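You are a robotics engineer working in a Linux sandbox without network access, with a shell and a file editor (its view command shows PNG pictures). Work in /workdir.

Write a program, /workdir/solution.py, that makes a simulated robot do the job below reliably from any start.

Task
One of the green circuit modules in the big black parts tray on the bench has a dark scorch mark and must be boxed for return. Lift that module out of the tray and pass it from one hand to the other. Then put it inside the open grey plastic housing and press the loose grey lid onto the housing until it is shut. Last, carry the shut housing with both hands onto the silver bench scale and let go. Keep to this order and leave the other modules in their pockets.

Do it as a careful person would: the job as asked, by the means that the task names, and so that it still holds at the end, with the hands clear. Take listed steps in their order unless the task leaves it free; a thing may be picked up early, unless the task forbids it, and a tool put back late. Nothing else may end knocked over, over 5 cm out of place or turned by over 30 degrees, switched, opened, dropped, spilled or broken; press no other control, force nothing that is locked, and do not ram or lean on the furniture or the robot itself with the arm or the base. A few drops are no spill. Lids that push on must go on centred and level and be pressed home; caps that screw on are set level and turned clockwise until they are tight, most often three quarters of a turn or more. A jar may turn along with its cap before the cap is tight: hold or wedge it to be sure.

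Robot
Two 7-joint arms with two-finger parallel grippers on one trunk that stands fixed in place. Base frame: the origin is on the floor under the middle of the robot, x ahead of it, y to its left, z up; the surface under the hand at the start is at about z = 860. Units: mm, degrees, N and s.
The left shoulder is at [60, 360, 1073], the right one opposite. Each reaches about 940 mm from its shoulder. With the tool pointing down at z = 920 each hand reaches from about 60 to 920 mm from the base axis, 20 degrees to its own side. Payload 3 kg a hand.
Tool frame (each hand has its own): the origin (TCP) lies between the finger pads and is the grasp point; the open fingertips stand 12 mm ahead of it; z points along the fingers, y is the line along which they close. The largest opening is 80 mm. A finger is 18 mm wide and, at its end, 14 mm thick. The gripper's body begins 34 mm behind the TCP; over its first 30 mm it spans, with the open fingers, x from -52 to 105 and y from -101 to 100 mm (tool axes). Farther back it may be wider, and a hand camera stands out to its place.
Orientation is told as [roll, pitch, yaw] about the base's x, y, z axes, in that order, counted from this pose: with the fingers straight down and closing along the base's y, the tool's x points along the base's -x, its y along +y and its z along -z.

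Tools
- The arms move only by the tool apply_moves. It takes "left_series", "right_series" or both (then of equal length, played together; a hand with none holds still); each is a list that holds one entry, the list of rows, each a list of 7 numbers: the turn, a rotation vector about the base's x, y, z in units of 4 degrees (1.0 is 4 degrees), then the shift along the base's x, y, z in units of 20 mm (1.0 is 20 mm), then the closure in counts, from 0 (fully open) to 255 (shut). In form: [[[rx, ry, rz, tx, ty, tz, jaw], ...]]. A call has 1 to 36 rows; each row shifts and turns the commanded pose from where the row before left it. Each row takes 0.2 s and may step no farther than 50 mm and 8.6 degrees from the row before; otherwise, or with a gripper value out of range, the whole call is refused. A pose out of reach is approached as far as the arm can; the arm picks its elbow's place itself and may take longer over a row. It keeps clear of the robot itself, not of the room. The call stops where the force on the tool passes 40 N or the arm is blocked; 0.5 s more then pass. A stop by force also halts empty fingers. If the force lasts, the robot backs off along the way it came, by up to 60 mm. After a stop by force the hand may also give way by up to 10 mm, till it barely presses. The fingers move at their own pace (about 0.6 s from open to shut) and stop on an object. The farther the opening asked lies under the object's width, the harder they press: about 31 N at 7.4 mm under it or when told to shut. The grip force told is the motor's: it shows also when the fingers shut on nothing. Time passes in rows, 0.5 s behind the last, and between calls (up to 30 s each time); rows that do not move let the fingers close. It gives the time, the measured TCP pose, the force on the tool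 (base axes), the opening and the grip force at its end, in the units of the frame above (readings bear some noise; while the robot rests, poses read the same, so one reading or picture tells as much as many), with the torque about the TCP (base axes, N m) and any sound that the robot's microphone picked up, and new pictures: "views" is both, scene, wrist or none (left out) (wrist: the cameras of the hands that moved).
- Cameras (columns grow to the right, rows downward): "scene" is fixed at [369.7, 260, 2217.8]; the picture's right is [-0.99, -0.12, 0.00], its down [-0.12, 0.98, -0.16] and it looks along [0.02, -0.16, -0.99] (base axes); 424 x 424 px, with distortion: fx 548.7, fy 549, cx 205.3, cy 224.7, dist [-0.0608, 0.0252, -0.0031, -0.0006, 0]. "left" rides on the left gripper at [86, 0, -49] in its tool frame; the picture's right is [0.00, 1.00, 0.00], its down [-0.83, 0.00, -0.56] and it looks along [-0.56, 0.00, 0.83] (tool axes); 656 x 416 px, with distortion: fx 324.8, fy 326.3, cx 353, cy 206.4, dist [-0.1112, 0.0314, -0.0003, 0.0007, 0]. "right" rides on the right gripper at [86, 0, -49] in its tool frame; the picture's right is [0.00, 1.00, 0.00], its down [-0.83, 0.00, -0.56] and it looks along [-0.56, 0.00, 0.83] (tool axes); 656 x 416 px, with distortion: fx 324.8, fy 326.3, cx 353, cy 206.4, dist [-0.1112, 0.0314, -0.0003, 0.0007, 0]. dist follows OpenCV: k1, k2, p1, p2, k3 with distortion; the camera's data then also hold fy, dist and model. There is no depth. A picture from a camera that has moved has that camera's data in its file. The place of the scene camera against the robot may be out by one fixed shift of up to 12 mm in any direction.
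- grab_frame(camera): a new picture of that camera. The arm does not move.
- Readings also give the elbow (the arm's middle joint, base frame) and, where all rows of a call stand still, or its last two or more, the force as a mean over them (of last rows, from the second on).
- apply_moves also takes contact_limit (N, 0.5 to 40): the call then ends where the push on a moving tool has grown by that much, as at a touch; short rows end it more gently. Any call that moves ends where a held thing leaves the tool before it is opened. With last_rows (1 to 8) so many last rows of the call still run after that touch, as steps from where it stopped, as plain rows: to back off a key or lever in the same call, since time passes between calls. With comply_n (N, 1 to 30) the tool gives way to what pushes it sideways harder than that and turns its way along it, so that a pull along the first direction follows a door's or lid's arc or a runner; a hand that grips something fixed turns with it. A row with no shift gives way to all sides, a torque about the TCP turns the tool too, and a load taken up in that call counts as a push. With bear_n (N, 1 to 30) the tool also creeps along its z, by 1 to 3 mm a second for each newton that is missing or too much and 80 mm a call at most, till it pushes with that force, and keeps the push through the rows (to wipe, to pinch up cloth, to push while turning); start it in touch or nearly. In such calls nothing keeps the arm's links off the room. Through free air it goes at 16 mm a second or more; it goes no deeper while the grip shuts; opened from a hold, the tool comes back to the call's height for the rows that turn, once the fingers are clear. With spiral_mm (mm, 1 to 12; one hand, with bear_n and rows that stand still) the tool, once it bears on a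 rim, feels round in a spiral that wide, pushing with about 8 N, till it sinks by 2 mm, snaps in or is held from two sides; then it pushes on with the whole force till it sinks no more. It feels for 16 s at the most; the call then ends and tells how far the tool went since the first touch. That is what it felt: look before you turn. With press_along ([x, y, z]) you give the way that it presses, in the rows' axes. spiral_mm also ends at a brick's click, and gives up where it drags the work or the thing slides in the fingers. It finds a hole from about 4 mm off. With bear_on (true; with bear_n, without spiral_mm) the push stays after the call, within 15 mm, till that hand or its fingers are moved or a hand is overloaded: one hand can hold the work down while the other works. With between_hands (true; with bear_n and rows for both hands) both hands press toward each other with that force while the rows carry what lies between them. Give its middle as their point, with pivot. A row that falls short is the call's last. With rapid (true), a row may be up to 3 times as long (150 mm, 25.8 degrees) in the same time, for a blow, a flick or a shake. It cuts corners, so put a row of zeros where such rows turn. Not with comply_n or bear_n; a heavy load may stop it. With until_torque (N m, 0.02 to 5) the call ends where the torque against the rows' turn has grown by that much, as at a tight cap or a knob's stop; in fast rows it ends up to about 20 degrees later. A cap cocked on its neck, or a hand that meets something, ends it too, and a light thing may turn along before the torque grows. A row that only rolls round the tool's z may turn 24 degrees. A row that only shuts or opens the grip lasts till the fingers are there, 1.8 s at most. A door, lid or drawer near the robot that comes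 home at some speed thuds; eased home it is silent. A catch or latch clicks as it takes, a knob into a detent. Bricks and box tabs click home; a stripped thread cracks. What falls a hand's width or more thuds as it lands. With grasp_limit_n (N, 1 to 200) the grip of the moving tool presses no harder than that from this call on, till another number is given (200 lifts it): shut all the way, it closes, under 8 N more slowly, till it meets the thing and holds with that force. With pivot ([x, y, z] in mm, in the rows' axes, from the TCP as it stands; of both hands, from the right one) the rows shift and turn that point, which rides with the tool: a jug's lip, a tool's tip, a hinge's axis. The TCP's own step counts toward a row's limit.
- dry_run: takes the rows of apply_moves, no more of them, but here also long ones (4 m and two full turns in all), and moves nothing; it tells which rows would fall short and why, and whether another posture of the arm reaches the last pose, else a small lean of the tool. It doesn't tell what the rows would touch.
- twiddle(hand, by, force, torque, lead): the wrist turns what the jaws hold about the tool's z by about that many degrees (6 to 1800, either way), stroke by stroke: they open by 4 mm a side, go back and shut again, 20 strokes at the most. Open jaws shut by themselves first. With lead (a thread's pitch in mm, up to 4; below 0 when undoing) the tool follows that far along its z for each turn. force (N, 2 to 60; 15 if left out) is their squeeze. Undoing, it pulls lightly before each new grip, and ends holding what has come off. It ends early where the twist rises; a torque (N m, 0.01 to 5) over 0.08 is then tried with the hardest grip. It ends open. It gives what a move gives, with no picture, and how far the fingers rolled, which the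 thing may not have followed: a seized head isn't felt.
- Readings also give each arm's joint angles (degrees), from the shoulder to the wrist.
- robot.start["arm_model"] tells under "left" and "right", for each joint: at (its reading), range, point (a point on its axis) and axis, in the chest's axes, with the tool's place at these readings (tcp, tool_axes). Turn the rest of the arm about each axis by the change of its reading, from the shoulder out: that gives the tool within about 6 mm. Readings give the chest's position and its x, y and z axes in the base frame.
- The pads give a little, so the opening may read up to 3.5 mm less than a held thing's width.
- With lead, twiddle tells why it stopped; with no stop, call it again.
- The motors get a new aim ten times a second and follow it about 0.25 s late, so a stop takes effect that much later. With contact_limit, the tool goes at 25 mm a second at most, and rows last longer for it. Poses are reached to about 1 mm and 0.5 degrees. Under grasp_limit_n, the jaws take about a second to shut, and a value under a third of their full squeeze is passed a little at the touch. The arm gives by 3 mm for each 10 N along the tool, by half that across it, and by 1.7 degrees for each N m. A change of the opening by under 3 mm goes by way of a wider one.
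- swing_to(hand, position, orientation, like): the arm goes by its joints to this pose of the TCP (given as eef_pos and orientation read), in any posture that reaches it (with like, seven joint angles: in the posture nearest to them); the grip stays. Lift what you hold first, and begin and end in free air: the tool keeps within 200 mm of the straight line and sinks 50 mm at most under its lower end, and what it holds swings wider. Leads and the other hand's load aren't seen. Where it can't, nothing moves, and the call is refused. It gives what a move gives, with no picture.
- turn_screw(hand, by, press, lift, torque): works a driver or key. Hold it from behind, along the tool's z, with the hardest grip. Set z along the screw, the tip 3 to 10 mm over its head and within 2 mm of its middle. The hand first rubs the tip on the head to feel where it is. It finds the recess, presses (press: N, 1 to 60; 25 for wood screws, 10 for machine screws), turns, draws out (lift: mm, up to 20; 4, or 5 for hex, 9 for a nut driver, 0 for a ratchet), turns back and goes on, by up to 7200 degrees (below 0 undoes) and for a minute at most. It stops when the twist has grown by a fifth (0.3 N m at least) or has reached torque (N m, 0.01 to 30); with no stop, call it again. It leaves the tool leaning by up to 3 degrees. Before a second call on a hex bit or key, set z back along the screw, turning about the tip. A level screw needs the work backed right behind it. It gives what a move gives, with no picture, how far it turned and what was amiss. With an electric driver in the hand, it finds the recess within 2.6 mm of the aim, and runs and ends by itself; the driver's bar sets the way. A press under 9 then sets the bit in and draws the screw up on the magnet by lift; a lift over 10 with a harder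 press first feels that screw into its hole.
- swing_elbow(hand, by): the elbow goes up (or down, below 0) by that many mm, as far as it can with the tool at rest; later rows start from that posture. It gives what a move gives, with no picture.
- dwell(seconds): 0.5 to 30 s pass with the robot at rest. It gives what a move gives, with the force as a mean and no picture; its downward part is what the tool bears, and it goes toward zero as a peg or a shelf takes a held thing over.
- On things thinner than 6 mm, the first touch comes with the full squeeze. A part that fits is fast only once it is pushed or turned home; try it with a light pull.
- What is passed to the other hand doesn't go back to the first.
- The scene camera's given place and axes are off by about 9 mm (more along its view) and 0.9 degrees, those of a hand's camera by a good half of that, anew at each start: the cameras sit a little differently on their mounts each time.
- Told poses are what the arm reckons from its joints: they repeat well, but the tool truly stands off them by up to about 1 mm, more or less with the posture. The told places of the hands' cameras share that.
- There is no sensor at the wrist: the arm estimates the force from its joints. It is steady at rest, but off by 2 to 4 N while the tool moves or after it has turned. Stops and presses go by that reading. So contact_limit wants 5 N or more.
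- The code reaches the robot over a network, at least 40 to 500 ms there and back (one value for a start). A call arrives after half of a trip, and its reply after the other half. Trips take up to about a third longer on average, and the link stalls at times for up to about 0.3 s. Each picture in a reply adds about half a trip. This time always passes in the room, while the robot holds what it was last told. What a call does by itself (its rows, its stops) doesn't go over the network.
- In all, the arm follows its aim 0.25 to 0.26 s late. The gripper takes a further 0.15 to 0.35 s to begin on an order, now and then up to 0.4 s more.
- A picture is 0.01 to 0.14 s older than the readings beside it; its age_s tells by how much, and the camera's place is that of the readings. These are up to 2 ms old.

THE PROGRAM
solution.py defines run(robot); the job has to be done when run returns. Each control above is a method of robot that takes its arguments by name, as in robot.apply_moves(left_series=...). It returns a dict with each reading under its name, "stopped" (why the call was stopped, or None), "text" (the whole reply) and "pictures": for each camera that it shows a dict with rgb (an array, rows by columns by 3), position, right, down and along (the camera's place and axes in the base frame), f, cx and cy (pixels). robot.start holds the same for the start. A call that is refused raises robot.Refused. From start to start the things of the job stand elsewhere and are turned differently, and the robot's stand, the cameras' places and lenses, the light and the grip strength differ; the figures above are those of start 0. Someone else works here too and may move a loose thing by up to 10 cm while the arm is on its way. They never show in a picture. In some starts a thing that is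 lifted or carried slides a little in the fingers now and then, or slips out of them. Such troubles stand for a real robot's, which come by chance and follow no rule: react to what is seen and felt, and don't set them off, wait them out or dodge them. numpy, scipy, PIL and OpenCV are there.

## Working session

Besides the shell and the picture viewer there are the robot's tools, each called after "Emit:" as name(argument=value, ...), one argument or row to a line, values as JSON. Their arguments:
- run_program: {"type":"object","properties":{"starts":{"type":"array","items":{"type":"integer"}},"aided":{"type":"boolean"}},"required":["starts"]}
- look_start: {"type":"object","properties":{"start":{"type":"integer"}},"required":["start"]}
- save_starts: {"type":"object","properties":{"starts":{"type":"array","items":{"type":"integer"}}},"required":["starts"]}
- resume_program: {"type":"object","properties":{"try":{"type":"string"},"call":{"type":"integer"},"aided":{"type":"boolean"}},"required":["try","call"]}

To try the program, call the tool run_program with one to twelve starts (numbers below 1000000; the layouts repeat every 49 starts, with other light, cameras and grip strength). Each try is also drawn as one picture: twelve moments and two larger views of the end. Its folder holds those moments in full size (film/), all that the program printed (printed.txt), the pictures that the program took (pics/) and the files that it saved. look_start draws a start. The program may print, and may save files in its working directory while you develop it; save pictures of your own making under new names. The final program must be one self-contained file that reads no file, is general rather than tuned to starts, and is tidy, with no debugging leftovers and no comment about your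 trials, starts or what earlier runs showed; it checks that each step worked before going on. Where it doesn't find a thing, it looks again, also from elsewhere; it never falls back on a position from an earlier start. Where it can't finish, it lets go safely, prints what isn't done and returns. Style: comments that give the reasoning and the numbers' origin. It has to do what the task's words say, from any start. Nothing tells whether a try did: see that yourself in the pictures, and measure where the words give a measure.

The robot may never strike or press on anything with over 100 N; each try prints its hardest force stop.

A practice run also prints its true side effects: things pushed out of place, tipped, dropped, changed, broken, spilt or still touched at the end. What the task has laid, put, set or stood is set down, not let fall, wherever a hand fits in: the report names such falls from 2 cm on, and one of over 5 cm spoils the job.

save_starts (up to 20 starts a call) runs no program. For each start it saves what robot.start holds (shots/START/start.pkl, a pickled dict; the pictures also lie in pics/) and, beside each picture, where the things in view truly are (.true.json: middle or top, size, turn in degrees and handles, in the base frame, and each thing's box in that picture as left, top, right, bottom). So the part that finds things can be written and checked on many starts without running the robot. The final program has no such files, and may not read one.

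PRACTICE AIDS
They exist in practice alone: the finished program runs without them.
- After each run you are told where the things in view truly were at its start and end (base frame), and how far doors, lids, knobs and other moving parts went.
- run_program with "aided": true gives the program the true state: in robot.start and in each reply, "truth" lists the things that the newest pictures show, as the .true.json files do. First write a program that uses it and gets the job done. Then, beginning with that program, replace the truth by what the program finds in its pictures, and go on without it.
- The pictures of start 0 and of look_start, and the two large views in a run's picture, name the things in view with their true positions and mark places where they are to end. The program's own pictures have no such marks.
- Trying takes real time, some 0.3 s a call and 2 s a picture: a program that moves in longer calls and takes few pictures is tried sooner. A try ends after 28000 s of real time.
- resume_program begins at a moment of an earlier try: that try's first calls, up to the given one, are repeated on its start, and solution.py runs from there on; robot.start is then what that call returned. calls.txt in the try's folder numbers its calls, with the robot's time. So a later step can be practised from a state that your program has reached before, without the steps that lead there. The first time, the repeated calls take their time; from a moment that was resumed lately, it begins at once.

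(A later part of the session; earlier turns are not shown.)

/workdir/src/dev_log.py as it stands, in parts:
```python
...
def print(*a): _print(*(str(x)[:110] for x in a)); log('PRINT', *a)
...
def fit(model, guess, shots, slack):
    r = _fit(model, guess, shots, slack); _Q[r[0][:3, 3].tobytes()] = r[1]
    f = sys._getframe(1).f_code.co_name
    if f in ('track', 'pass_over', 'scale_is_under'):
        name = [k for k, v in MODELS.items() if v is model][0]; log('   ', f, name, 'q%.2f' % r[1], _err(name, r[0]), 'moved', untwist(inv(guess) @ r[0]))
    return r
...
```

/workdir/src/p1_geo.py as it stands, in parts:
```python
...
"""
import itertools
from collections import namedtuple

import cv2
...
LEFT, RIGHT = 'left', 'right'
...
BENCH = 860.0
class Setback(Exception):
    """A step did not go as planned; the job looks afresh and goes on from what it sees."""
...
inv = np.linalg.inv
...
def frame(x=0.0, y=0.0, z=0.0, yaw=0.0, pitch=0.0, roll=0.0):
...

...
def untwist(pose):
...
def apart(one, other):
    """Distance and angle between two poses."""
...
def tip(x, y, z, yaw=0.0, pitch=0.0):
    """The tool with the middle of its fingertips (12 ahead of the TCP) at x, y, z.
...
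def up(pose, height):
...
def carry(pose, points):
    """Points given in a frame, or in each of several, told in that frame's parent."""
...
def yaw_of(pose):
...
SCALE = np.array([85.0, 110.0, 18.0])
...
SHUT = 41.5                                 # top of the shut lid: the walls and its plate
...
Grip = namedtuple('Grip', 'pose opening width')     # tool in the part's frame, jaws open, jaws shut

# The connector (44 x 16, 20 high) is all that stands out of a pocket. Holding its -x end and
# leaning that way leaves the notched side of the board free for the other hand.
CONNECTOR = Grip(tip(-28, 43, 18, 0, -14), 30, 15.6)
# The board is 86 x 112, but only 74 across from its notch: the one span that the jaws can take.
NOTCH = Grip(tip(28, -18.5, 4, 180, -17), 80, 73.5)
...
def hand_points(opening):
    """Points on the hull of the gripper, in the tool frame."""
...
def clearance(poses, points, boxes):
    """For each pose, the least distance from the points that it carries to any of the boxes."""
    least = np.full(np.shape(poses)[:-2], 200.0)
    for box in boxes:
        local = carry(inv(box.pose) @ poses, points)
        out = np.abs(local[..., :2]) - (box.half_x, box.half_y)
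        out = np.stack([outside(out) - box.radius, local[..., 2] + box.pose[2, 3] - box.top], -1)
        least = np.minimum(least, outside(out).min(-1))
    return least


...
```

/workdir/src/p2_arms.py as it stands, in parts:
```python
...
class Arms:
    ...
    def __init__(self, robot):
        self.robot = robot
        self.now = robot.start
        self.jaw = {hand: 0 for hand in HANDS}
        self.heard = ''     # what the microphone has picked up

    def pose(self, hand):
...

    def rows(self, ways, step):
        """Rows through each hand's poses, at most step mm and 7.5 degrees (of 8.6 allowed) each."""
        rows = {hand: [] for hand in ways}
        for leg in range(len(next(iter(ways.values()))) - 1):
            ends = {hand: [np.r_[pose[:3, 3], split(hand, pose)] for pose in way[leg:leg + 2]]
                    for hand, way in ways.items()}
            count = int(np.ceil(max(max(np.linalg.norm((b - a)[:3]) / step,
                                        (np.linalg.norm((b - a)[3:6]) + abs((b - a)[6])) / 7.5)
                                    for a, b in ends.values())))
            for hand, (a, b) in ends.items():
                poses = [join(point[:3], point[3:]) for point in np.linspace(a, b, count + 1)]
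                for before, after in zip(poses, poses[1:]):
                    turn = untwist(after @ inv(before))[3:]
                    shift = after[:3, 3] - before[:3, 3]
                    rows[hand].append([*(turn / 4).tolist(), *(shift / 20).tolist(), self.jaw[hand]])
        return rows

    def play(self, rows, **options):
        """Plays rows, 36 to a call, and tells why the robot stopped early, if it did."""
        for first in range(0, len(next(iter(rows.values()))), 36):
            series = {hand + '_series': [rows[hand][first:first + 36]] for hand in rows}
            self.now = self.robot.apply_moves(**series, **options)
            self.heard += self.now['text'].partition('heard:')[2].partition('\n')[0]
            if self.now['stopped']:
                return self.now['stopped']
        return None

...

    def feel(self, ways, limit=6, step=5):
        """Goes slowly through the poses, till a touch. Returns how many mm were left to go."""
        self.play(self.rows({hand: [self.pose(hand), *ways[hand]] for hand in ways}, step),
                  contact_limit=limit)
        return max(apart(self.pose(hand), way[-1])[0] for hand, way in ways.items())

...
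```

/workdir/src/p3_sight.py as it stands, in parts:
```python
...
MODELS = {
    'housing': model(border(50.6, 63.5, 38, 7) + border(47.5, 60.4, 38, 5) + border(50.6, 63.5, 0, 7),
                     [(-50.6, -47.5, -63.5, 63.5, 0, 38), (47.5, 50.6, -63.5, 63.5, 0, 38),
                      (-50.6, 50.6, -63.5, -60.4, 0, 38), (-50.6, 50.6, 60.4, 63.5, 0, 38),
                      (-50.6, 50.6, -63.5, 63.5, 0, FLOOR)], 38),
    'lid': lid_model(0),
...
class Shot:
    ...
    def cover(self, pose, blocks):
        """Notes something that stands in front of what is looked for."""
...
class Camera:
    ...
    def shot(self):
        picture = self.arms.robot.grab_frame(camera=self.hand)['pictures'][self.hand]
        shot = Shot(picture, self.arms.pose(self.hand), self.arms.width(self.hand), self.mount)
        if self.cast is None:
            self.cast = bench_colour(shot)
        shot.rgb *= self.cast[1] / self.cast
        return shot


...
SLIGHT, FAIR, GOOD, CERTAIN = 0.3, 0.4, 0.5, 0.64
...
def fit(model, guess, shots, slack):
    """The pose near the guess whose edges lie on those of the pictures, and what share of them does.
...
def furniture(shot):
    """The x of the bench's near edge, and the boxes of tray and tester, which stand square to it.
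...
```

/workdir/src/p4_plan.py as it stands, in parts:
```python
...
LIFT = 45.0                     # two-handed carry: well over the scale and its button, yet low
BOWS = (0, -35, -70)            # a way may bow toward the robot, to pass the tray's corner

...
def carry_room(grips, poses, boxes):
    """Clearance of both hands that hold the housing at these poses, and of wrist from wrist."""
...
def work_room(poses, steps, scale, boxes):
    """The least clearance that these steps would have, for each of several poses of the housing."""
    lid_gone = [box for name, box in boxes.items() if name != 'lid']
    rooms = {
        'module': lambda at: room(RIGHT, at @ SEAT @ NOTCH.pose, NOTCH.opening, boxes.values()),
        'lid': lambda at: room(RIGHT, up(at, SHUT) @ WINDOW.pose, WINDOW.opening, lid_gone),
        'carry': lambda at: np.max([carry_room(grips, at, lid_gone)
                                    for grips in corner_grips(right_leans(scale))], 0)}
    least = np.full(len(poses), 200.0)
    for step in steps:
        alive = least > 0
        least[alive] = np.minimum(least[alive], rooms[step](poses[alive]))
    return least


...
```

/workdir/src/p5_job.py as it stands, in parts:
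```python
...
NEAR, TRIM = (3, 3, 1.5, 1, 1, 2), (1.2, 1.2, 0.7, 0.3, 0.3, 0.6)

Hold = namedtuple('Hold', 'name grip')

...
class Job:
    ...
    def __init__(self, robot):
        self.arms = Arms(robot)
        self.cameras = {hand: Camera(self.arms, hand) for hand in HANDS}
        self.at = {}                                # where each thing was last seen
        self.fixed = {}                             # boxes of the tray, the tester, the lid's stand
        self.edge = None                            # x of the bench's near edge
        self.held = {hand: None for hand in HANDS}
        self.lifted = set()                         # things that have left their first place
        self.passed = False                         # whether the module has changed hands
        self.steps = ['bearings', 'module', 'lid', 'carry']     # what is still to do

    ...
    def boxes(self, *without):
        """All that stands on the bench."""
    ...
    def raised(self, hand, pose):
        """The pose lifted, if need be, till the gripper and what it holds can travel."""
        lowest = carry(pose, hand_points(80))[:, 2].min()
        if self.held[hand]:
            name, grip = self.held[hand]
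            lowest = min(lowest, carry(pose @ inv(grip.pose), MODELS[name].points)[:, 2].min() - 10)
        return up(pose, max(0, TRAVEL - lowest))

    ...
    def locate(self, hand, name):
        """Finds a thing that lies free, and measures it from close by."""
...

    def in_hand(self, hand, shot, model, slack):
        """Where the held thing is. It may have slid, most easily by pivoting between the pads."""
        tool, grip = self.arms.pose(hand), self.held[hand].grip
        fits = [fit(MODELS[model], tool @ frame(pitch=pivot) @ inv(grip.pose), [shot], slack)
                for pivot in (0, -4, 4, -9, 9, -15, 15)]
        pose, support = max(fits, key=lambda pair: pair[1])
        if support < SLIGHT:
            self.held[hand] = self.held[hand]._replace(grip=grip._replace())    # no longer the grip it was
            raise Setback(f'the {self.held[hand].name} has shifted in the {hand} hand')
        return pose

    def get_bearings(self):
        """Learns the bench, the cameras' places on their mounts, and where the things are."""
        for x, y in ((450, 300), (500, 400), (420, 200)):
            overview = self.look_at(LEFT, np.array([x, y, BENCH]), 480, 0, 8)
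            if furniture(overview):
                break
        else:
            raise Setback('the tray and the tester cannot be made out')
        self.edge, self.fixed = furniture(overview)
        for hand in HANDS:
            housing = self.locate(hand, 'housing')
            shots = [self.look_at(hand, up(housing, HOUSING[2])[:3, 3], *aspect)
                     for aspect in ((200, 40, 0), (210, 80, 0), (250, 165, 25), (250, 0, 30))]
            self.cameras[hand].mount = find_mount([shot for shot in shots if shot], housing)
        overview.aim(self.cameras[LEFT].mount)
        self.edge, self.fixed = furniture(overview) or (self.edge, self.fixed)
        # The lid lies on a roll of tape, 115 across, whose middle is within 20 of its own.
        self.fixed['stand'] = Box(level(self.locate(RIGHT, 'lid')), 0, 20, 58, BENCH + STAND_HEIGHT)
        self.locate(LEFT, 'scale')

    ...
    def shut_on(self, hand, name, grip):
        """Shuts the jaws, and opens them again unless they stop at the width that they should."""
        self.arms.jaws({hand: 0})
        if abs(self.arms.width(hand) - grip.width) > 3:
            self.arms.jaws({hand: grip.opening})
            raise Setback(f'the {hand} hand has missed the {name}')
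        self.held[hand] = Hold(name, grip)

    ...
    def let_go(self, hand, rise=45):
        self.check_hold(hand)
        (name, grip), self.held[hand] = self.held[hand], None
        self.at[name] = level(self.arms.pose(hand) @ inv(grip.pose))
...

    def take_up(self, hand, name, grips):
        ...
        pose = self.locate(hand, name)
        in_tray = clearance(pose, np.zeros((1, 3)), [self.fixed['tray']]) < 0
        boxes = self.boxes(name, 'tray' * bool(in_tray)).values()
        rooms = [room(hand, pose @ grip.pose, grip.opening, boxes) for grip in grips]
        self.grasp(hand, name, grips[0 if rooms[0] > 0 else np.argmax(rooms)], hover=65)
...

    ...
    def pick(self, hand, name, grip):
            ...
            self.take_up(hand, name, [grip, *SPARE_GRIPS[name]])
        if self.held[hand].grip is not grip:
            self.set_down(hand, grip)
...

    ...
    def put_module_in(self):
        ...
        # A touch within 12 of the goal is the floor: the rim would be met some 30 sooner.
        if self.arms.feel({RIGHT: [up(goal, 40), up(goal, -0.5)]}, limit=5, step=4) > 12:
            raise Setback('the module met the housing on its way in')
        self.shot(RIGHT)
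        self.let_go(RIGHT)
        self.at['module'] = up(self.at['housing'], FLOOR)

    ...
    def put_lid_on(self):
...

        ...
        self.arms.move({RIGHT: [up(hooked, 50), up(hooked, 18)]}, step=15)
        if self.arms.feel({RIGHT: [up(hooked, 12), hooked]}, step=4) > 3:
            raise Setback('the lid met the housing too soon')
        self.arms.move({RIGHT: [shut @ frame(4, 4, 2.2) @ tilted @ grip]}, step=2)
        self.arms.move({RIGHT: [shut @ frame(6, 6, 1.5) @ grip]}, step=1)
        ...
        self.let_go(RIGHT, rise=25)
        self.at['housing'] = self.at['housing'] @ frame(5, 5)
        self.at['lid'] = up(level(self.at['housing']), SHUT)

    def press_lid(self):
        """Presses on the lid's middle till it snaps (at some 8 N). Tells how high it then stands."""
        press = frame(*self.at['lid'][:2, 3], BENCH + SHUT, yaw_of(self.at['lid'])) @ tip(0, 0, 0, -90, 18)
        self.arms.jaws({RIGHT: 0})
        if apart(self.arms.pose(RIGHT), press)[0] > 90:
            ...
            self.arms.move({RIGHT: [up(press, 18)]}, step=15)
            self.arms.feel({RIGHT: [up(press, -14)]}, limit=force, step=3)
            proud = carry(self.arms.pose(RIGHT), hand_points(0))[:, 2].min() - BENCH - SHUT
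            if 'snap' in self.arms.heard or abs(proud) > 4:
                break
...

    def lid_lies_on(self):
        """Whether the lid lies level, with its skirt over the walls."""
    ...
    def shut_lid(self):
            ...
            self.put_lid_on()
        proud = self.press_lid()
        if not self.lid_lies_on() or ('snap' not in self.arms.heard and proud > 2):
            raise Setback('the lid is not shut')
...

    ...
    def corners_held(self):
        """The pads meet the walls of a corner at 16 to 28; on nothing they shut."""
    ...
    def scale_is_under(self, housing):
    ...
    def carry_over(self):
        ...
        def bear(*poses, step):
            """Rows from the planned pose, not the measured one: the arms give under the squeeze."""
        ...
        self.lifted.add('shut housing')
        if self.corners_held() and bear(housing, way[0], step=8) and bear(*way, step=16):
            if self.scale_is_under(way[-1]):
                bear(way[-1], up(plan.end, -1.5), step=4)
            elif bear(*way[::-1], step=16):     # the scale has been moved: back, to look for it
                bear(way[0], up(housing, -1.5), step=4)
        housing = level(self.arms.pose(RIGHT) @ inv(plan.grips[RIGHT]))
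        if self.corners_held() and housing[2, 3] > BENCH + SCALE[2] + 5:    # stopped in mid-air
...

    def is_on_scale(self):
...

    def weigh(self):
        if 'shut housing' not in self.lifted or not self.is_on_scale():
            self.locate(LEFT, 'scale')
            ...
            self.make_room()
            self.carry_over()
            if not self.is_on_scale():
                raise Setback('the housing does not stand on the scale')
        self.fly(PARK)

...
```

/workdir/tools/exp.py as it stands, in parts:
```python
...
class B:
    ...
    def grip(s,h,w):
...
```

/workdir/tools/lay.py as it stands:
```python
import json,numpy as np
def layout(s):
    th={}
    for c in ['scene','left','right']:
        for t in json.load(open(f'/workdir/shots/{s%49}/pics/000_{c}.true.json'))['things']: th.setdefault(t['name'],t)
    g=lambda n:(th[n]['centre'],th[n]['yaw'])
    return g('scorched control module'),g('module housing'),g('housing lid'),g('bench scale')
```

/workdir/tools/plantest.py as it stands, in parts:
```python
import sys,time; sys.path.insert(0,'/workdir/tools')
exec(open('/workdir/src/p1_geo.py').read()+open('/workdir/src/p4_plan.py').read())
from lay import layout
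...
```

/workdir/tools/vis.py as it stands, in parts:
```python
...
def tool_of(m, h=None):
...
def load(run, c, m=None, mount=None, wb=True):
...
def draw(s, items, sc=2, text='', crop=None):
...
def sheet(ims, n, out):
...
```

```bash
cd /workdir; python3 - <<'E'
p='src/p4_plan.py'; s=open(p).read()
s=s.replace('''    lid_gone = [box for name, box in boxes.items() if name != 'lid']
''','''    lid_gone = [box for name, box in boxes.items() if name != 'lid']
    drawn = DRAWN if 'lid' in steps else np.eye(4)
''')
s=s.replace("carry_room(grips, at, lid_gone)","carry_room(grips, at @ drawn, lid_gone)")
s=s.replace("BOWS = (0","DRAWN = frame(5, 5)             # how far the housing is drawn along while the lid goes on\nBOWS = (0")
open(p,'w').write(s)
p='src/p5_job.py'; s=open(p).read()
s=s.replace("self.at['housing'] @ frame(5, 5)","self.at['housing'] @ DRAWN")
open(p,'w').write(s)
E
export OMP_NUM_THREADS=1
( (python3 tools/plansim.py 1; echo housing; python3 tools/plansim.py 2 housing;  echo scale; python3 tools/plansim.py 3 scale) > /tmp/a.txt & (python3 tools/plansim.py 4 tape; echo shut;  python3 tools/plansim.py 5 shut; echo shut tape;  python3 tools/plansim.py 5 shut tape) > /tmp/b.txt; wait); cat /tmp/a.txt; echo; cat /tmp/b.txt
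```

```text
Still running in the background as job /tmp/bash_jobs.1000/6f6cddc39a40 (pid 4761).
```

```bash
cd /workdir; cat /tmp/bash_jobs.1000/6f6cddc39a40/rc; cat /tmp/a.txt; echo; cat /tmp/b.txt; grep -n DRAWN src/*.py
```

```text
0
20: [module slide 17/0] FAIL carry there is no room to work at the housing t11
housing
scale
5: [module slide 125/-10] (scale moved 54) [carry slide 17/-0] leans [0, 2] off [0. 0.] room 14 t2
6: [module slide 0/-30] (scale moved 56) [carry slide 17/-40] leans [8, 16] off [0. 0.] room 14 t3
7: (scale moved 79) [carry slide 0/-30] leans [8, 16] off [-0.  0.] room 30 t2
9: (scale moved 76) [carry slide 17/10] leans [0, 2] off [-0.  0.] room 14 t1
11: (scale moved 99) [carry slide 12/-0] leans [0, 2] off [0. 0.] room 18 t1
13: [module slide 0/10] (scale moved 51) [carry slide 43/20] leans [8, 2] off [ 0. -0.] room 14 t2
20: [module slide 17/0] (scale moved 53) [carry slide 103/-0] leans [0, 8] off [-5. 11.] room 15 t12
24: [module slide 27/-0] (scale moved 80) [carry slide 0/-30] leans [0, 26] off [0. 0.] room 19 t1
36: [module slide 36/20] (scale moved 61) FAIL carry NO CARRY t1
42: [module slide 54/-0] (scale moved 94) FAIL carry NO CARRY t1
47: [module slide 0/10] (scale moved 53) [carry slide 0/10] leans [0, 26] off [0. 0.] room 15 t1
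48: (scale moved 68) [carry slide 12/-10] leans [8, 26] off [0. 0.] room 15 t1

20: [module slide 17/0] FAIL carry there is no room to work at the housing t12
shut
0: [module slide 0/-30] (shut housing moved 78) FAIL carry there is no room to work at the housing t74
1: (shut housing moved 54) [carry slide 24/-20] leans [8, 2] off [ 0. -0.] room 15 t1
4: [module slide 36/50] (shut housing moved 94) [carry slide 0/-10] leans [8, 2] off [0. 0.] room 17 t3
5: [module slide 125/-10] (shut housing moved 79) FAIL carry there is no room to work at the housing t16
10: [module slide 0/20] (shut housing moved 59) [carry slide 12/10] leans [0, 8] off [-0.  0.] room 13 t3
13: [module slide 0/10] (shut housing moved 58) [carry slide 27/10] leans [8, 2] off [0. 0.] room 16 t2
15: (shut housing moved 82) FAIL carry there is no room to work at the housing t22
16: (shut housing moved 91) [carry slide 17/20] leans [8, 16] off [0. 0.] room 16 t1
17: (shut housing moved 56) [carry slide 12/10] leans [0, 8] off [0. 0.] room 14 t1
20: [module slide 17/0] (shut housing moved 76) [carry slide 12/-0] leans [8, 2] off [ 0. -0.] room 6 t10
28: (shut housing moved 50) [carry slide 0/30] leans [0, 16] off [0. 0.] room 17 t1
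29: (shut housing moved 59) [carry slide 43/-0] leans [0, 16] off [-0.  0.] room 14 t1
30: (shut housing moved 74) FAIL carry there is no room to work at the housing t110
32: [module slide 36/-20] (shut housing moved 81) [carry slide 43/0] leans [8, 16] off [-0. -0.] room 13 t1
33: [module slide 27/-40] (shut housing moved 60) [carry slide 36/-30] leans [0, 26] off [0. 0.] room 21 t1
34: (shut housing moved 95) [carry slide 0/20] leans [8, 2] off [0. 0.] room 16 t1
35: [module slide 12/50] (shut housing moved 55) [carry slide 12/0] leans [8, 2] off [0. 0.] room 13 t2
38: [module slide 0/-20] (shut housing moved 80) [carry slide 38/-0] leans [0, 2] off [0. 0.] room 18 t2
39: [module slide 48/-40] (shut housing moved 65) [carry slide 12/-0] leans [0, 16] off [0. 0.] room 15 t2
40: (shut housing moved 71) [carry slide 17/20] leans [0, 26] off [37. 75.] room 20 t0
44: [module slide 12/10] (shut housing moved 56) FAIL carry there is no room to work at the housing t87
45: [module slide 0/-30] (shut housing moved 51) [carry slide 0/-20] leans [0, 16] off [0. 0.] room 18 t3
47: [module slide 0/10] (shut housing moved 76) [carry slide 17/20] leans [0, 26] off [0. 0.] room 16 t1
48: (shut housing moved 64) FAIL carry there is no room to work at the housing t41
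shut tape
0: [module slide 0/-30] (shut housing moved 78) FAIL carry there is no room to work at the housing t73
1: (shut housing moved 54) [carry slide 24/-20] leans [8, 2] off [ 0. -0.] room 15 t1
4: [module slide 36/50] (shut housing moved 94) [carry slide 0/-10] leans [8, 2] off [0. 0.] room 17 t2
5: [module slide 125/-10] (shut housing moved 79) [carry slide 87/20] leans [0, 2] off [0. 0.] room 16 t3
10: [module slide 0/20] (shut housing moved 59) [carry slide 12/10] leans [0, 8] off [-0.  0.] room 13 t2
13: [module slide 0/10] (shut housing moved 58) [carry slide 27/10] leans [8, 2] off [0. 0.] room 17 t2
15: (shut housing moved 82) FAIL carry there is no room to work at the housing t22
16: (shut housing moved 91) [carry slide 17/20] leans [8, 16] off [0. 0.] room 16 t1
17: (shut housing moved 56) [carry slide 12/10] leans [0, 8] off [0. 0.] room 14 t1
20: [module slide 17/0] (shut housing moved 76) [carry slide 12/-0] leans [8, 2] off [ 0. -0.] room 6 t12
22: (shut housing moved 56) [carry slide 49/0] leans [0, 16] off [ 0. -0.] room 15 t1
28: (shut housing moved 50) [carry slide 0/30] leans [0, 16] off [0. 0.] room 17 t1
29: (shut housing moved 59) [carry slide 43/-0] leans [0, 16] off [-0.  0.] room 18 t1
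30: (shut housing moved 74) FAIL carry there is no room to work at the housing t111
32: [module slide 36/-20] (shut housing moved 81) [carry slide 43/0] leans [8, 16] off [-0. -0.] room 13 t2
33: [module slide 27/-40] (shut housing moved 60) [carry slide 36/-30] leans [0, 26] off [0. 0.] room 21 t2
34: (shut housing moved 95) [carry slide 0/20] leans [8, 2] off [0. 0.] room 16 t1
35: [module slide 12/50] (shut housing moved 55) [carry slide 12/0] leans [8, 2] off [0. 0.] room 13 t2
38: [module slide 0/-20] (shut housing moved 80) [carry slide 38/-0] leans [0, 2] off [0. 0.] room 18 t2
39: [module slide 48/-40] (shut housing moved 65) [carry slide 12/-0] leans [0, 16] off [0. 0.] room 15 t2
40: (shut housing moved 71) [carry slide 24/0] leans [0, 26] off [37. 75.] room 16 t1
44: [module slide 12/10] (shut housing moved 56) FAIL carry there is no room to work at the housing t88
45: [module slide 0/-30] (shut housing moved 51) [carry slide 0/-20] leans [0, 16] off [0. 0.] room 18 t2
47: [module slide 0/10] (shut housing moved 76) [carry slide 17/20] leans [0, 26] off [0. 0.] room 16 t1
48: (shut housing moved 64) FAIL carry there is no room to work at the housing t46
src/p4_plan.py:9:DRAWN = frame(5, 5)             # how far the housing is drawn along while the lid goes on
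src/p4_plan.py:87:    drawn = DRAWN if 'lid' in steps else np.eye(4)
src/p5_job.py:404:        self.at['housing'] = self.at['housing'] @ DRAWN
```

```bash
cd /workdir; cat tools/vis.py; grep -n 'put_module_in' runs/013_start*/log.txt | cut -c1-220; for r in 012_start1 012_start47; do echo $r; grep -n 'housing (' runs/$r/log.txt | cut -c1-260 | head -8; done
```

```text
import pickle, glob, os, sys, time, cv2, numpy as np
for _p in ('p1_geo','p2_arms','p3_sight'): exec(open(f'/workdir/src/{_p}.py').read())
np.set_printoptions(precision=1, suppress=True, linewidth=200)
TRUE = {'module': 'scorched control module', 'housing': 'module housing', 'shut housing': 'module housing', 'lid': 'housing lid', 'scale': 'bench scale'}
DZ = {'module': -15, 'housing': -19, 'shut housing': -19, 'lid': 5, 'scale': -9}
RUNS = sorted(os.path.basename(d) for d in glob.glob('/workdir/runs/012_*')) + ['011_start0']
def meta(run):
    return [(os.path.basename(f)[:-4], pickle.load(open(f,'rb'))) for f in sorted(glob.glob(f'/workdir/runs/{run}/c[0-9]*.pkl'))]
def tool_of(m, h=None):
    h = h or m['hand']; r,p,y = m['now'][h+'_orientation']; return frame(*m['now'][h+'_eef_pos'], y,p,r) @ DOWN
def load(run, c, m=None, mount=None, wb=True):
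    m = m or pickle.load(open(f'/workdir/runs/{run}/{c}.pkl','rb'))
    if mount is None:
        f=f'/workdir/runs/{run}/mount.pkl'
        mount = pickle.load(open(f,'rb'))[m['hand']] if os.path.exists(f) else np.eye(4)
    pic = dict(m['cam'], rgb=cv2.imread(f'/workdir/runs/{run}/{c}.png')[:,:,::-1])
    s = Shot(pic, tool_of(m), m['now'][m['hand']+'_gripper_width'], mount); s.rgb/=(tint(run,m['hand']) if wb else 1); s.m = m; s.tag=f'{run[4:]}/{c}'
    return s
def true(m, name):
    for t in m['truth'] or []:
        if t['name'] == TRUE[name]: return frame(*t['centre'], t['yaw']) @ frame(z=DZ[name]), t['tilt']
    return None, None
def err(P, T, name=''):
    if name=='housing' and abs(wrap(yaw_of(P)-yaw_of(T)))>90: T = T @ frame(yaw=180)
    return untwist(inv(T) @ P)
def draw(s, items, sc=2, text='', crop=None):
    im = cv2.resize(np.clip(s.rgb[:,:,::-1],0,255).astype(np.uint8), None, fx=sc, fy=sc, interpolation=cv2.INTER_CUBIC)
    cs,_ = cv2.findContours((s.free<0.5).astype(np.uint8), cv2.RETR_LIST, cv2.CHAIN_APPROX_NONE)
    cv2.drawContours(im, [(c*sc).astype(np.int32) for c in cs], -1, (255,128,0), 1)
    for M,P,col in items:
        uv = s.project(carry(P, M.points)); k = s.sees(M.points,P,M.blocks)
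        for u,v in uv[k]:
            cv2.circle(im, (int(((u+.5)*sc-.5)*16), int(((v+.5)*sc-.5)*16)), 12, col, -1, cv2.LINE_AA, 4)
    if crop:
        M,P,_=items[0]; c=(np.median(s.project(carry(P,M.points)),0)*sc).astype(int); w,h=crop
        x=int(np.clip(c[0]-w//2,0,im.shape[1]-w)); y=int(np.clip(c[1]-h//2,0,im.shape[0]-h)); im=im[y:y+h,x:x+w].copy()
    cv2.putText(im, s.tag+' '+text, (5,15), 0, 0.5, (0,0,255), 1)
    return im
def sheet(ims, n, out):
    while len(ims)%n: ims.append(np.zeros_like(ims[0]))
    cv2.imwrite('/workdir/view/'+out, np.vstack([np.hstack(ims[i:i+n]) for i in range(0,len(ims),n)]))
def rect(s, P, z, half, res=0.25, grid=10):
    u=np.arange(-half[0],half[0],res); v=np.arange(half[1],-half[1],-res)
    X=np.stack(np.broadcast_arrays(u[None,:],v[:,None],z),-1).astype(float)
    return cv2.remap(s.rgb, s.project(carry(P,X)).astype(np.float32), None, cv2.INTER_CUBIC)[:,:,::-1]
def grid_on(im, half, res=0.25, grid=10):
    im=np.clip(im,0,255).astype(np.uint8).copy(); o=im.copy()
    for g in range(-(half[0]//grid)*grid,half[0],grid):
        i=int(round((g+half[0])/res)); cv2.line(o,(i,0),(i,im.shape[0]),(0,255,255),1); cv2.putText(im,str(g),(i,10),0,0.35,(0,0,255))
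    for g in range(-(half[1]//grid)*grid,half[1],grid):
        i=int(round((half[1]-g)/res)); cv2.line(o,(0,i),(im.shape[1],i),(0,255,255),1); cv2.putText(im,str(g),(0,i),0,0.35,(0,0,255))
    return cv2.addWeighted(im,.8,o,.2,0)

_T={}
def tint(run,hand):
    if (run,hand) not in _T:
        c,m=[(c,m) for c,m in meta(run) if m['hand']==hand][0]; b=bench_colour(load(run,c,m,np.eye(4),False)); _T[run,hand]=b/b[1]
    return _T[run,hand]

Shot.shows=lambda s,px: cv2.remap(s.free, px.astype(np.float32), None, cv2.INTER_LINEAR) > 0.99
runs/013_start0/log.txt:94:75 t165 box_module.put_module_in.travel.park.move 14 l [420, 531, 1112] F[2, -2, 0] w30.7 J[-48, -30, 20, 140, 11, 68, -34]  
runs/013_start0/log.txt:95:76 t168 box_module.put_module_in.travel.move 10 r [404, -40, 987] F[-1, -1, 1] w73.4 J[20, -4, 18, 136, 21, 55, -66]  
runs/013_start0/log.txt:96:77 PIC right box_module.put_module_in  | module ([421.0, -10.0, 978.0], -87.0, 16) 
runs/013_start0/log.txt:98:78 PIC right box_module.put_module_in  
runs/013_start0/log.txt:100:79 t170 box_module.put_module_in.move 3 r [405, -40, 953] F[0, 0, -1] w73.4 J[21, 0, 18, 138, 20, 50, -66]  
runs/013_start0/log.txt:101:80 t174 box_module.put_module_in.feel 13 r [406, -40, 906] F[-1, 1, 1] w73.4 J[21, 5, 18, 139, 20, 43, -67] STOP stopped in row 13 (right hand): the force on the tool changed by as much as was
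runs/013_start0/log.txt:102:81 PIC right box_module.put_module_in  | module ([423.0, -9.0, 897.0], -87.0, 16) 
runs/013_start0/log.txt:103:82 t177 box_module.put_module_in.let_go.jaws 6 r [406, -40, 906] F[-1, 0, 1] w80.0 J[21, 5, 18, 139, 20, 43, -67]  
runs/013_start0/log.txt:104:83 t178 box_module.put_module_in.let_go.move 4 r [405, -40, 952] F[-1, 1, -1] w80.0 J[21, 0, 18, 138, 20, 50, -66]  
runs/013_start20/log.txt:94:75 t164 box_module.put_module_in.travel.park.move 15 l [419, 530, 1113] F[2, -1, -1] w29.8 J[-31, -28, 5, 140, 2, 68, -27]  
runs/013_start20/log.txt:95:76 t166 box_module.put_module_in.travel.move 7 r [399, -20, 988] F[-1, 0, 1] w73.6 J[32, -3, 8, 135, 21, 54, -62]  
runs/013_start20/log.txt:96:77 PIC right box_module.put_module_in  | module ([417.0, 9.0, 978.0], -88.0, 15) 
runs/013_start20/log.txt:98:78 PIC right box_module.put_module_in  
runs/013_start20/log.txt:100:79 t168 box_module.put_module_in.move 3 r [397, -19, 955] F[-1, 0, 0] w73.6 J[33, 1, 8, 136, 20, 50, -61]  
runs/013_start20/log.txt:101:80 t172 box_module.put_module_in.feel 14 r [398, -19, 907] F[1, -1, 1] w73.6 J[33, 6, 9, 137, 21, 43, -64]  
runs/013_start20/log.txt:102:81 PIC right box_module.put_module_in  | module ([415.0, 9.0, 897.0], -88.0, 15) 
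runs/013_start20/log.txt:103:82 t174 box_module.put_module_in.let_go.jaws 6 r [398, -19, 907] F[0, -1, 1] w79.9 J[33, 6, 9, 137, 21, 43, -64]  
runs/013_start20/log.txt:104:83 t175 box_module.put_module_in.let_go.move 4 r [398, -20, 951] F[1, -1, -1] w79.9 J[32, 1, 9, 136, 19, 50, -62]  
012_start1
3:3 PIC left get_bearings.survey.shot  | module ([834.0, 37.0, 924.0], 0.0, 0) | housing ([518.0, -77.0, 879.0], 164.0, 0) | scale ([594.0, 249.0, 869.0], 33.0, 0) | lid ([600.0, -230.0, 913.0], -90.0, 0) | tape ([580.0, -230.0, 884.0], -90.0, 0)
90:82 PIC left weigh.locate.look_at.shot  | module ([513.0, -78.0, 879.0], 165.0, 0) | housing ([511.0, -80.0, 879.0], 164.0, 0) | lid ([511.0, -80.0, 896.0], 164.0, 0)
106:97 PIC left weigh.track.shot  | module ([596.0, 253.0, 924.0], -179.0, 1) | housing ([595.0, 250.0, 924.0], -180.0, 1) | lid ([595.0, 250.0, 942.0], -180.0, 1)
115:105 PIC left weigh.locate.look_at.shot  | module ([597.0, 250.0, 897.0], -177.0, 0) | housing ([597.0, 248.0, 897.0], -177.0, 0) | lid ([597.0, 248.0, 914.0], -177.0, 0)
012_start47
3:3 PIC left get_bearings.survey.shot  | module ([664.0, 170.0, 924.0], 0.0, 0) | housing ([314.0, 228.0, 879.0], 153.0, 0) | scale ([375.0, 487.0, 869.0], 45.0, 0) | lid ([400.0, -180.0, 913.0], -90.0, 0) | tape ([380.0, -180.0, 884.0], -90.0, 0)
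36:34 PIC left recover.survey.shot  | housing ([343.0, 157.0, 879.0], 154.0, 0)
109:98 PIC left weigh.locate.look_at.shot  | module ([336.0, 155.0, 879.0], 156.0, 0) | housing ([337.0, 153.0, 879.0], 156.0, 0) | lid ([334.0, 155.0, 899.0], 155.0, 4)
125:113 PIC left weigh.track.shot  | module ([374.0, 490.0, 919.0], 171.0, 3) | housing ([375.0, 488.0, 919.0], 171.0, 3) | lid ([377.0, 489.0, 942.0], 171.0, 2)
134:121 PIC left weigh.locate.look_at.shot  | module ([371.0, 487.0, 897.0], 172.0, 0) | housing ([373.0, 485.0, 897.0], 172.0, 0) | lid ([373.0, 485.0, 915.0], 172.0, 0)
```

```bash
cd /workdir; grep -n -i 'recover\|PRINT\|STOP' runs/012_start47/log.txt | cut -c1-200 | head; sed -n 26,37p runs/012_start47/log.txt | cut -c1-200; echo; grep -n -i 'recover\|PRINT\|STOP\|housing' runs/012_start1/log.txt | cut -c1-200 | head -14
cat > tools/t_seat.py <<'E'
import sys; sys.path.insert(0,'/workdir/tools')
exec(open('/workdir/tools/vis.py').read())
def load2(run,c):
    m=pickle.load(open(f'/workdir/runs/{run}/{c}.pkl','rb')); s=load(run,c,m,m['mount'],False); s.rgb*=m['cast'][1]/m['cast']; return s
ims=[]
for run in ('013_start0','013_start20'):
    s=load2(run,'c081'); H=s.m['at']['housing']; tool=tool_of(s.m)
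    s.cover(tool@inv(NOTCH.pose),MODELS['module'].blocks)
    P,q=fit(MODELS['housing'],H,[s],(1.2,1.2,.7,.3,.3,.6)); print(run,q,untwist(inv(H)@P),[round(fit(MODELS['housing'],H@frame(40*np.cos(a),40*np.sin(a)),[s],(1.2,1.2,.7,.3,.3,.6))[1],2) for a in np.arange(8)*np.pi/4])
    ims.append(draw(s,[(MODELS['housing'],P,(0,0,255))],1))
sheet(ims,2,'seat.png')
E
rm -f view/*.png; python3 tools/t_seat.py
```

```text
32:PRINT setback: the left hand does not hold the housing
33:31 t62 recover 9 l [358, 206, 1002] F[0, 0, -1] w0.0 J[1, -37, 28, 161, 20, 54, 75]  
34:32 t66 recover.survey.jaws 6 l [358, 206, 1002] F[0, 0, -1] w80.1 J[1, -37, 28, 161, 20, 54, 75] r [420, -499, 1113] F[-1, 2, 1] w80.1 J[6, -34, -24, 142, -14, 70, -9]  
35:33 t69 recover.survey.fly.move 12 l [481, 299, 1258] F[-2, 0, -5] w80.1 J[0, -5, 6, 94, 4, 117, 7] r [480, -131, 1259] F[0, 0, 1] w80.1 J[22, 3, 2, 85, 11, 116, 26]  
36:34 PIC left recover.survey.shot  | housing ([343.0, 157.0, 879.0], 154.0, 0)
37:35 PIC right recover.survey.shot 
98:88 t175 shut_lid.feel 9 r [287, 132, 914] F[0, 2, 2] w42.8 J[37, 23, 30, 112, -11, 66, 9] STOP stopped in row 4 (right hand): the force on the tool changed by as much as was asked; the commanded po
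103:93 t184 shut_lid.feel 8 r [338, 160, 923] F[2, 1, 2] w0.0 J[38, 30, 28, 101, -14, 71, 8] STOP stopped in row 6 (right hand): the force on the tool changed by as much as was asked; the commanded po
105:PRINT no snap
26 t54 box_module.make_room.grasp.travel.fly.move 14 l [358, 206, 987] F[-1, 0, 3] w24.4 J[1, -35, 29, 162, 21, 52, 75]  
27 PIC left box_module.make_room.grasp.track.shot 
   track housing [ 0. -0.  0.  0.  0.  0.]
28 t56 box_module.make_room.grasp.move 5 l [357, 206, 924] F[-1, 0, 2] w24.4 J[0, -25, 32, 166, 22, 38, 75]  
29 t58 box_module.make_room.grasp.feel 6 l [358, 205, 896] F[0, -1, 1] w24.4 J[-2, -19, 34, 167, 21, 31, 76]  
30 t60 box_module.make_room.grasp.jaws 6 l [359, 205, 896] F[-1, -1, 1] w0.0 J[-2, -19, 34, 167, 21, 31, 76]  
PRINT setback: the left hand does not hold the housing
31 t62 recover 9 l [358, 206, 1002] F[0, 0, -1] w0.0 J[1, -37, 28, 161, 20, 54, 75]  
32 t66 recover.survey.jaws 6 l [358, 206, 1002] F[0, 0, -1] w80.1 J[1, -37, 28, 161, 20, 54, 75] r [420, -499, 1113] F[-1, 2, 1] w80.1 J[6, -34, -24, 142, -14, 70, -9]  
33 t69 recover.survey.fly.move 12 l [481, 299, 1258] F[-2, 0, -5] w80.1 J[0, -5, 6, 94, 4, 117, 7] r [480, -131, 1259] F[0, 0, 1] w80.1 J[22, 3, 2, 85, 11, 116, 26]  
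34 PIC left recover.survey.shot  | housing ([343.0, 157.0, 879.0], 154.0, 0)
35 PIC right recover.survey.shot 

3:3 PIC left get_bearings.survey.shot  | module ([834.0, 37.0, 924.0], 0.0, 0) | housing ([518.0, -77.0, 879.0], 164.0, 0) | scale ([594.0, 249.0, 869.0], 33.0, 0) | lid ([600.0, -230.0, 913.0], -90.0
50:   track housing [ 0. -0.  0.  0.  0.  0.]
73:   track housing [ 0. -0.  0.  0.  0.  0.]
85:77 t148 shut_lid.feel 8 r [513, -76, 915] F[-2, 1, 0] w0.0 J[22, 18, 14, 118, -18, 60, -27] STOP stopped in row 8 (right hand): the force on the tool changed by as much as was asked; the commanded 
90:82 PIC left weigh.locate.look_at.shot  | module ([513.0, -78.0, 879.0], 165.0, 0) | housing ([511.0, -80.0, 879.0], 164.0, 0) | lid ([511.0, -80.0, 896.0], 164.0, 0)
100:   track shut housing [ 0. -0.  0.  0.  0.  0.]
106:97 PIC left weigh.track.shot  | module ([596.0, 253.0, 924.0], -179.0, 1) | housing ([595.0, 250.0, 924.0], -180.0, 1) | lid ([595.0, 250.0, 942.0], -180.0, 1)
115:105 PIC left weigh.locate.look_at.shot  | module ([597.0, 250.0, 897.0], -177.0, 0) | housing ([597.0, 248.0, 897.0], -177.0, 0) | lid ([597.0, 248.0, 914.0], -177.0, 0)
013_start0 0.5749911839425282 [-0.3  0.3  0.2  0.  -0.   0.2] [np.float64(0.18), np.float64(0.05), np.float64(0.03), np.float64(0.11), np.float64(0.16), np.float64(0.12), np.float64(0.08), np.float64(0.08)]
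013_start20 0.5551545799941234 [-0.9 -0.1 -0.  -0.  -0.1  0.2] [np.float64(0.1), np.float64(0.07), np.float64(0.02), np.float64(0.04), np.float64(0.12), np.float64(0.06), np.float64(0.06), np.float64(0.1)]
```

View /workdir/view/seat.png

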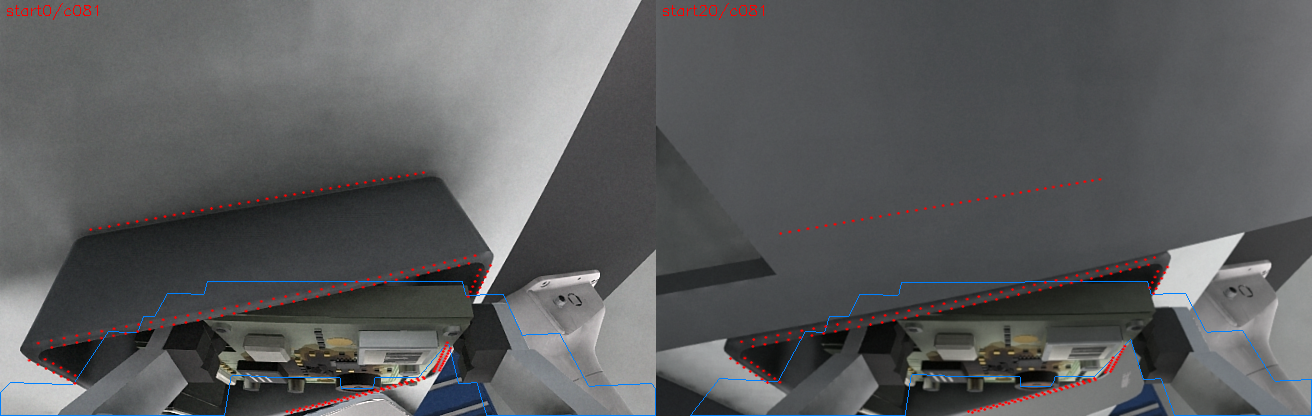

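```bash
cd /workdir; python3 - <<'E'
def sub(p,*pairs):
    s=open(p).read()
    for a,b in pairs:
        assert s.count(a)==1,(p,a,s.count(a))
        s=s.replace(a,b)
    open(p,'w').write(s)
sub('src/p1_geo.py',
('''# The connector (44 x 16, 20 high) is all that stands out of a pocket. Holding its -x end and
# leaning that way leaves the notched side of the board free for the other hand.
CONNECTOR = Grip(tip(-28, 43, 18, 0, -14), 30, 15.6)''',
'''# The connector (44 x 16, top at 30) is all that stands out of a pocket (17 deep). Holding its -x
# end and leaning that way leaves the notched side of the board free for the other hand.
CONNECTOR = Grip(tip(-28, 43, 20, 0, -14), 30, 15.6)'''),
('''    """For each pose, the least distance from the points that it carries to any of the boxes."""''',
'''    """For each pose, the least distance from the points that it carries to any of the boxes.

    Heights are known twice as well as places on the bench, so a gap overhead counts double.
    """'''),
("local[..., 2] + box.pose[2, 3] - box.top], -1)","2 * (local[..., 2] + box.pose[2, 3] - box.top)], -1)"))
sub('src/p2_arms.py',
("        self.heard = ''     # what the microphone has picked up\n","        self.sound = None   # the last that was heard of the lid: 'snap' as it shuts, 'pop' as it opens\n"),
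("    def rows(self, ways, step):",'''    def listen(self, reply):
        for sound in re.findall('snap|pop', reply['text'].partition('heard:')[2].partition('\\n')[0]):
            self.sound = sound
        return reply

    def rows(self, ways, step):'''),
('''            self.now = self.robot.apply_moves(**series, **options)
            self.heard += self.now['text'].partition('heard:')[2].partition('\\n')[0]
''','''            self.now = self.listen(self.robot.apply_moves(**series, **options))
'''),
('''    def feel(self, ways, limit=6, step=5):
        """Goes slowly through the poses, till a touch. Returns how many mm were left to go."""''',
'''    def feel(self, ways, limit=6, step=2.5):
        """Goes through the poses till a touch, and returns how many mm were left to go.

        A stop comes 0.25 s late, which at 2.5 a row is 3 mm, or some 10 N more.
        """'''))
sub('src/p1_geo.py',("import itertools\n","import itertools\nimport re\n"))
sub('src/p3_sight.py',
("        picture = self.arms.robot.grab_frame(camera=self.hand)['pictures'][self.hand]",
 "        picture = self.arms.listen(self.arms.robot.grab_frame(camera=self.hand))['pictures'][self.hand]"))
sub('src/p5_job.py',
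("Hold = namedtuple('Hold', 'name grip')","Hold = namedtuple('Hold', 'name grip sound')       # not sound once the thing has shifted in the grip"),
("        self.passed = False ","        self.doubted = None                         # where the housing last failed to show\n        self.passed = False "),
('''            name, grip = self.held[hand]
            lowest =''','''            name, grip, _ = self.held[hand]
            lowest ='''),
('''            name, grip = self.held[hand]
            shot.cover''','''            name, grip, _ = self.held[hand]
            shot.cover'''),
("            self.held[hand] = self.held[hand]._replace(grip=grip._replace())    # no longer the grip it was\n","            self.held[hand] = self.held[hand]._replace(sound=False)\n"),
("Hold(name, grip)","Hold(name, grip, True)"),
("        (name, grip), self.held[hand] =","        (name, grip, _), self.held[hand] ="),
('''        name, grip = self.held[hand]
        front,''','''        name, grip, _ = self.held[hand]
        front,'''),
("        if self.held[hand].grip is not grip:","        if self.held[hand].grip is not grip or not self.held[hand].sound:"),
('''        in_tray = clearance(pose, np.zeros((1, 3)), [self.fixed['tray']]) < 0
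        boxes = self.boxes(name, 'tray' * bool(in_tray)).values()
''','''        in_tray = clearance(pose, np.zeros((1, 3)), [self.fixed['tray']]) < 0
        boxes = (self.boxes('tray') if in_tray else self.boxes(name)).values()
'''),
("    def in_hand(self,",'''    def check_housing(self):
        """A last look before a load is given up, in case someone has just moved the housing.

        From so low a neighbour may hide it, so the same place is not doubted twice.
        """
        housing = self.at['housing']
        if self.doubted is None or apart(self.doubted, housing)[0] > 8:
            if fit(MODELS['housing'], housing, [self.shot(RIGHT)], TRIM)[1] < SLIGHT:
                self.doubted = housing
                raise Setback('the housing is not where it was')

    def in_hand(self,'''),
('''            if furniture(overview):
''','''            if overview and furniture(overview):
'''),
('''        if self.arms.feel({RIGHT: [up(goal, 40), up(goal, -0.5)]}, limit=5, step=4) > 12:
            raise Setback('the module met the housing on its way in')
        self.shot(RIGHT)
''','''        if self.arms.feel({RIGHT: [up(goal, 40), up(goal, -0.5)]}, limit=5) > 12:
            raise Setback('the module met the housing on its way in')
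        self.check_housing()
'''),
('''hooked]}, step=4) > 3:
            raise Setback('the lid met the housing too soon')
''','''hooked]}) > 3:
            raise Setback('the lid met the housing too soon')
        self.check_housing()
'''),
('''    def press_lid(self):
        """Presses on the lid's middle till it snaps (at some 8 N). Tells how high it then stands."""
        press = frame(*self.at['lid'][:2, 3], BENCH + SHUT, yaw_of(self.at['lid'])) @ tip(0, 0, 0, -90, 18)
''','''    def press_lid(self, ground):
        """Presses on the lid's middle till it snaps (at some 8 N). Tells how proud it then stands."""
        press = frame(*self.at['lid'][:2, 3], ground + SHUT, yaw_of(self.at['lid'])) @ tip(0, 0, 0, -90, 18)
'''),
('''limit=force, step=3)
            proud = carry(self.arms.pose(RIGHT), hand_points(0))[:, 2].min() - BENCH - SHUT
            if 'snap' in self.arms.heard or''','''limit=force)
            proud = carry(self.arms.pose(RIGHT), hand_points(0))[:, 2].min() - ground - SHUT
            if self.arms.sound == 'snap' or'''),
('''        proud = self.press_lid()
        if not self.lid_lies_on() or ('snap' not in self.arms.heard and proud > 2):''',
'''        proud = self.press_lid(BENCH)
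        if not self.lid_lies_on() or (self.arms.sound != 'snap' and proud > 2):'''),
('''        if self.corners_held() and bear(housing, way[0], step=8) and bear(*way, step=16):
            if self.scale_is_under(way[-1]):
                bear(way[-1], up(plan.end, -1.5), step=4)
            elif bear(*way[::-1], step=16):     # the scale has been moved: back, to look for it
                bear(way[0], up(housing, -1.5), step=4)
''','''        if (self.corners_held() and self.arms.sound != 'pop'
                and bear(housing, way[0], step=8) and bear(*way, step=16)):
            if self.scale_is_under(way[-1]) and self.arms.sound != 'pop':
                bear(way[-1], plan.end, step=3)
            elif bear(*way[::-1], step=16):     # back, to look for the scale or to see to the lid
                bear(way[0], housing, step=3)
'''),
('''            self.carry_over()
            if not self.is_on_scale():
''','''            self.carry_over()
            self.keep_shut()
            if not self.is_on_scale():
'''),
("    def weigh(self):\n",'''    def keep_shut(self):
        """Presses the lid home again if it was heard to come open."""
        if self.arms.sound == 'pop':
            housing = self.locate(RIGHT, 'shut housing')
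            self.at['lid'] = up(housing, SHUT)
            self.press_lid(BENCH + SCALE[2] * (housing[2, 3] > BENCH + SCALE[2] / 2))
        if self.arms.sound == 'pop':
            raise Setback('the lid has come open')

    def weigh(self):
        self.keep_shut()
'''))
sub('src/dev_log.py',("'pass_over', 'scale_is_under')","'pass_over', 'scale_is_under', 'check_housing')"))
E
./build.sh dev_log.py; export OMP_NUM_THREADS=1; timeout 300 python3 tools/plansim.py 1 v | grep -v '^[0-9]*: leans'
```

```text
1507 ../solution.py
0: [module slide 0/-30] leans [8, 2] off [0. 0.] room 14 t2
4: [module slide 36/50] leans [8, 8] off [0. 0.] room 20 t2
5: [module slide 122/-0] leans [0, 16] off [0. 0.] room 16 t1
6: [module slide 0/-30] leans [8, 2] off [ 0. -0.] room 14 t1
10: [module slide 0/20] leans [0, 8] off [-0.  0.] room 13 t1
14: [module slide 24/-0] leans [8, 2] off [0. 0.] room 21 t1
18: [module slide 77/-20] leans [0, 26] off [0. 0.] room 19 t1
20: [module slide 12/10] FAIL carry there is no room to work at the housing t15
21: [module slide 84/-0] leans [0, 26] off [-0.  0.] room 9 t2
24: [module slide 27/-0] leans [8, 16] off [0. 0.] room 12 t1
26: [module slide 27/20] leans [8, 2] off [0. 0.] room 19 t1
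27: [module slide 12/-60] leans [0, 26] off [0. 0.] room 17 t2
31: [module slide 12/0] leans [0, 16] off [0. 0.] room 17 t2
32: [module slide 36/-20] leans [8, 16] off [-0. -0.] room 18 t1
33: [module slide 27/-40] leans [8, 26] off [0. 0.] room 25 t1
35: [module slide 12/50] leans [8, 2] off [0. 0.] room 16 t1
36: [module slide 36/20] leans [8, 26] off [-30.  20.] room 14 t1
37: [module slide 27/0] leans [8, 2] off [ 0. -0.] room 18 t1
38: [module slide 0/-20] leans [8, 2] off [0. 0.] room 18 t1
39: [module slide 48/-40] leans [8, 16] off [0. 0.] room 23 t1
41: [module slide 0/10] leans [8, 26] off [-0.  0.] room 58 t1
42: [module slide 54/-0] leans [0, 26] off [ 0. -0.] room 16 t1
43: [module slide 12/-10] leans [8, 26] off [-0.  0.] room 22 t1
44: [module slide 12/10] leans [8, 26] off [-0. -0.] room 14 t1
45: [module slide 0/-30] leans [8, 16] off [0. 0.] room 19 t1
46: [module slide 36/30] leans [8, 8] off [0. 0.] room 21 t2
47: [module slide 0/10] leans [0, 26] off [0. 0.] room 56 t1
```

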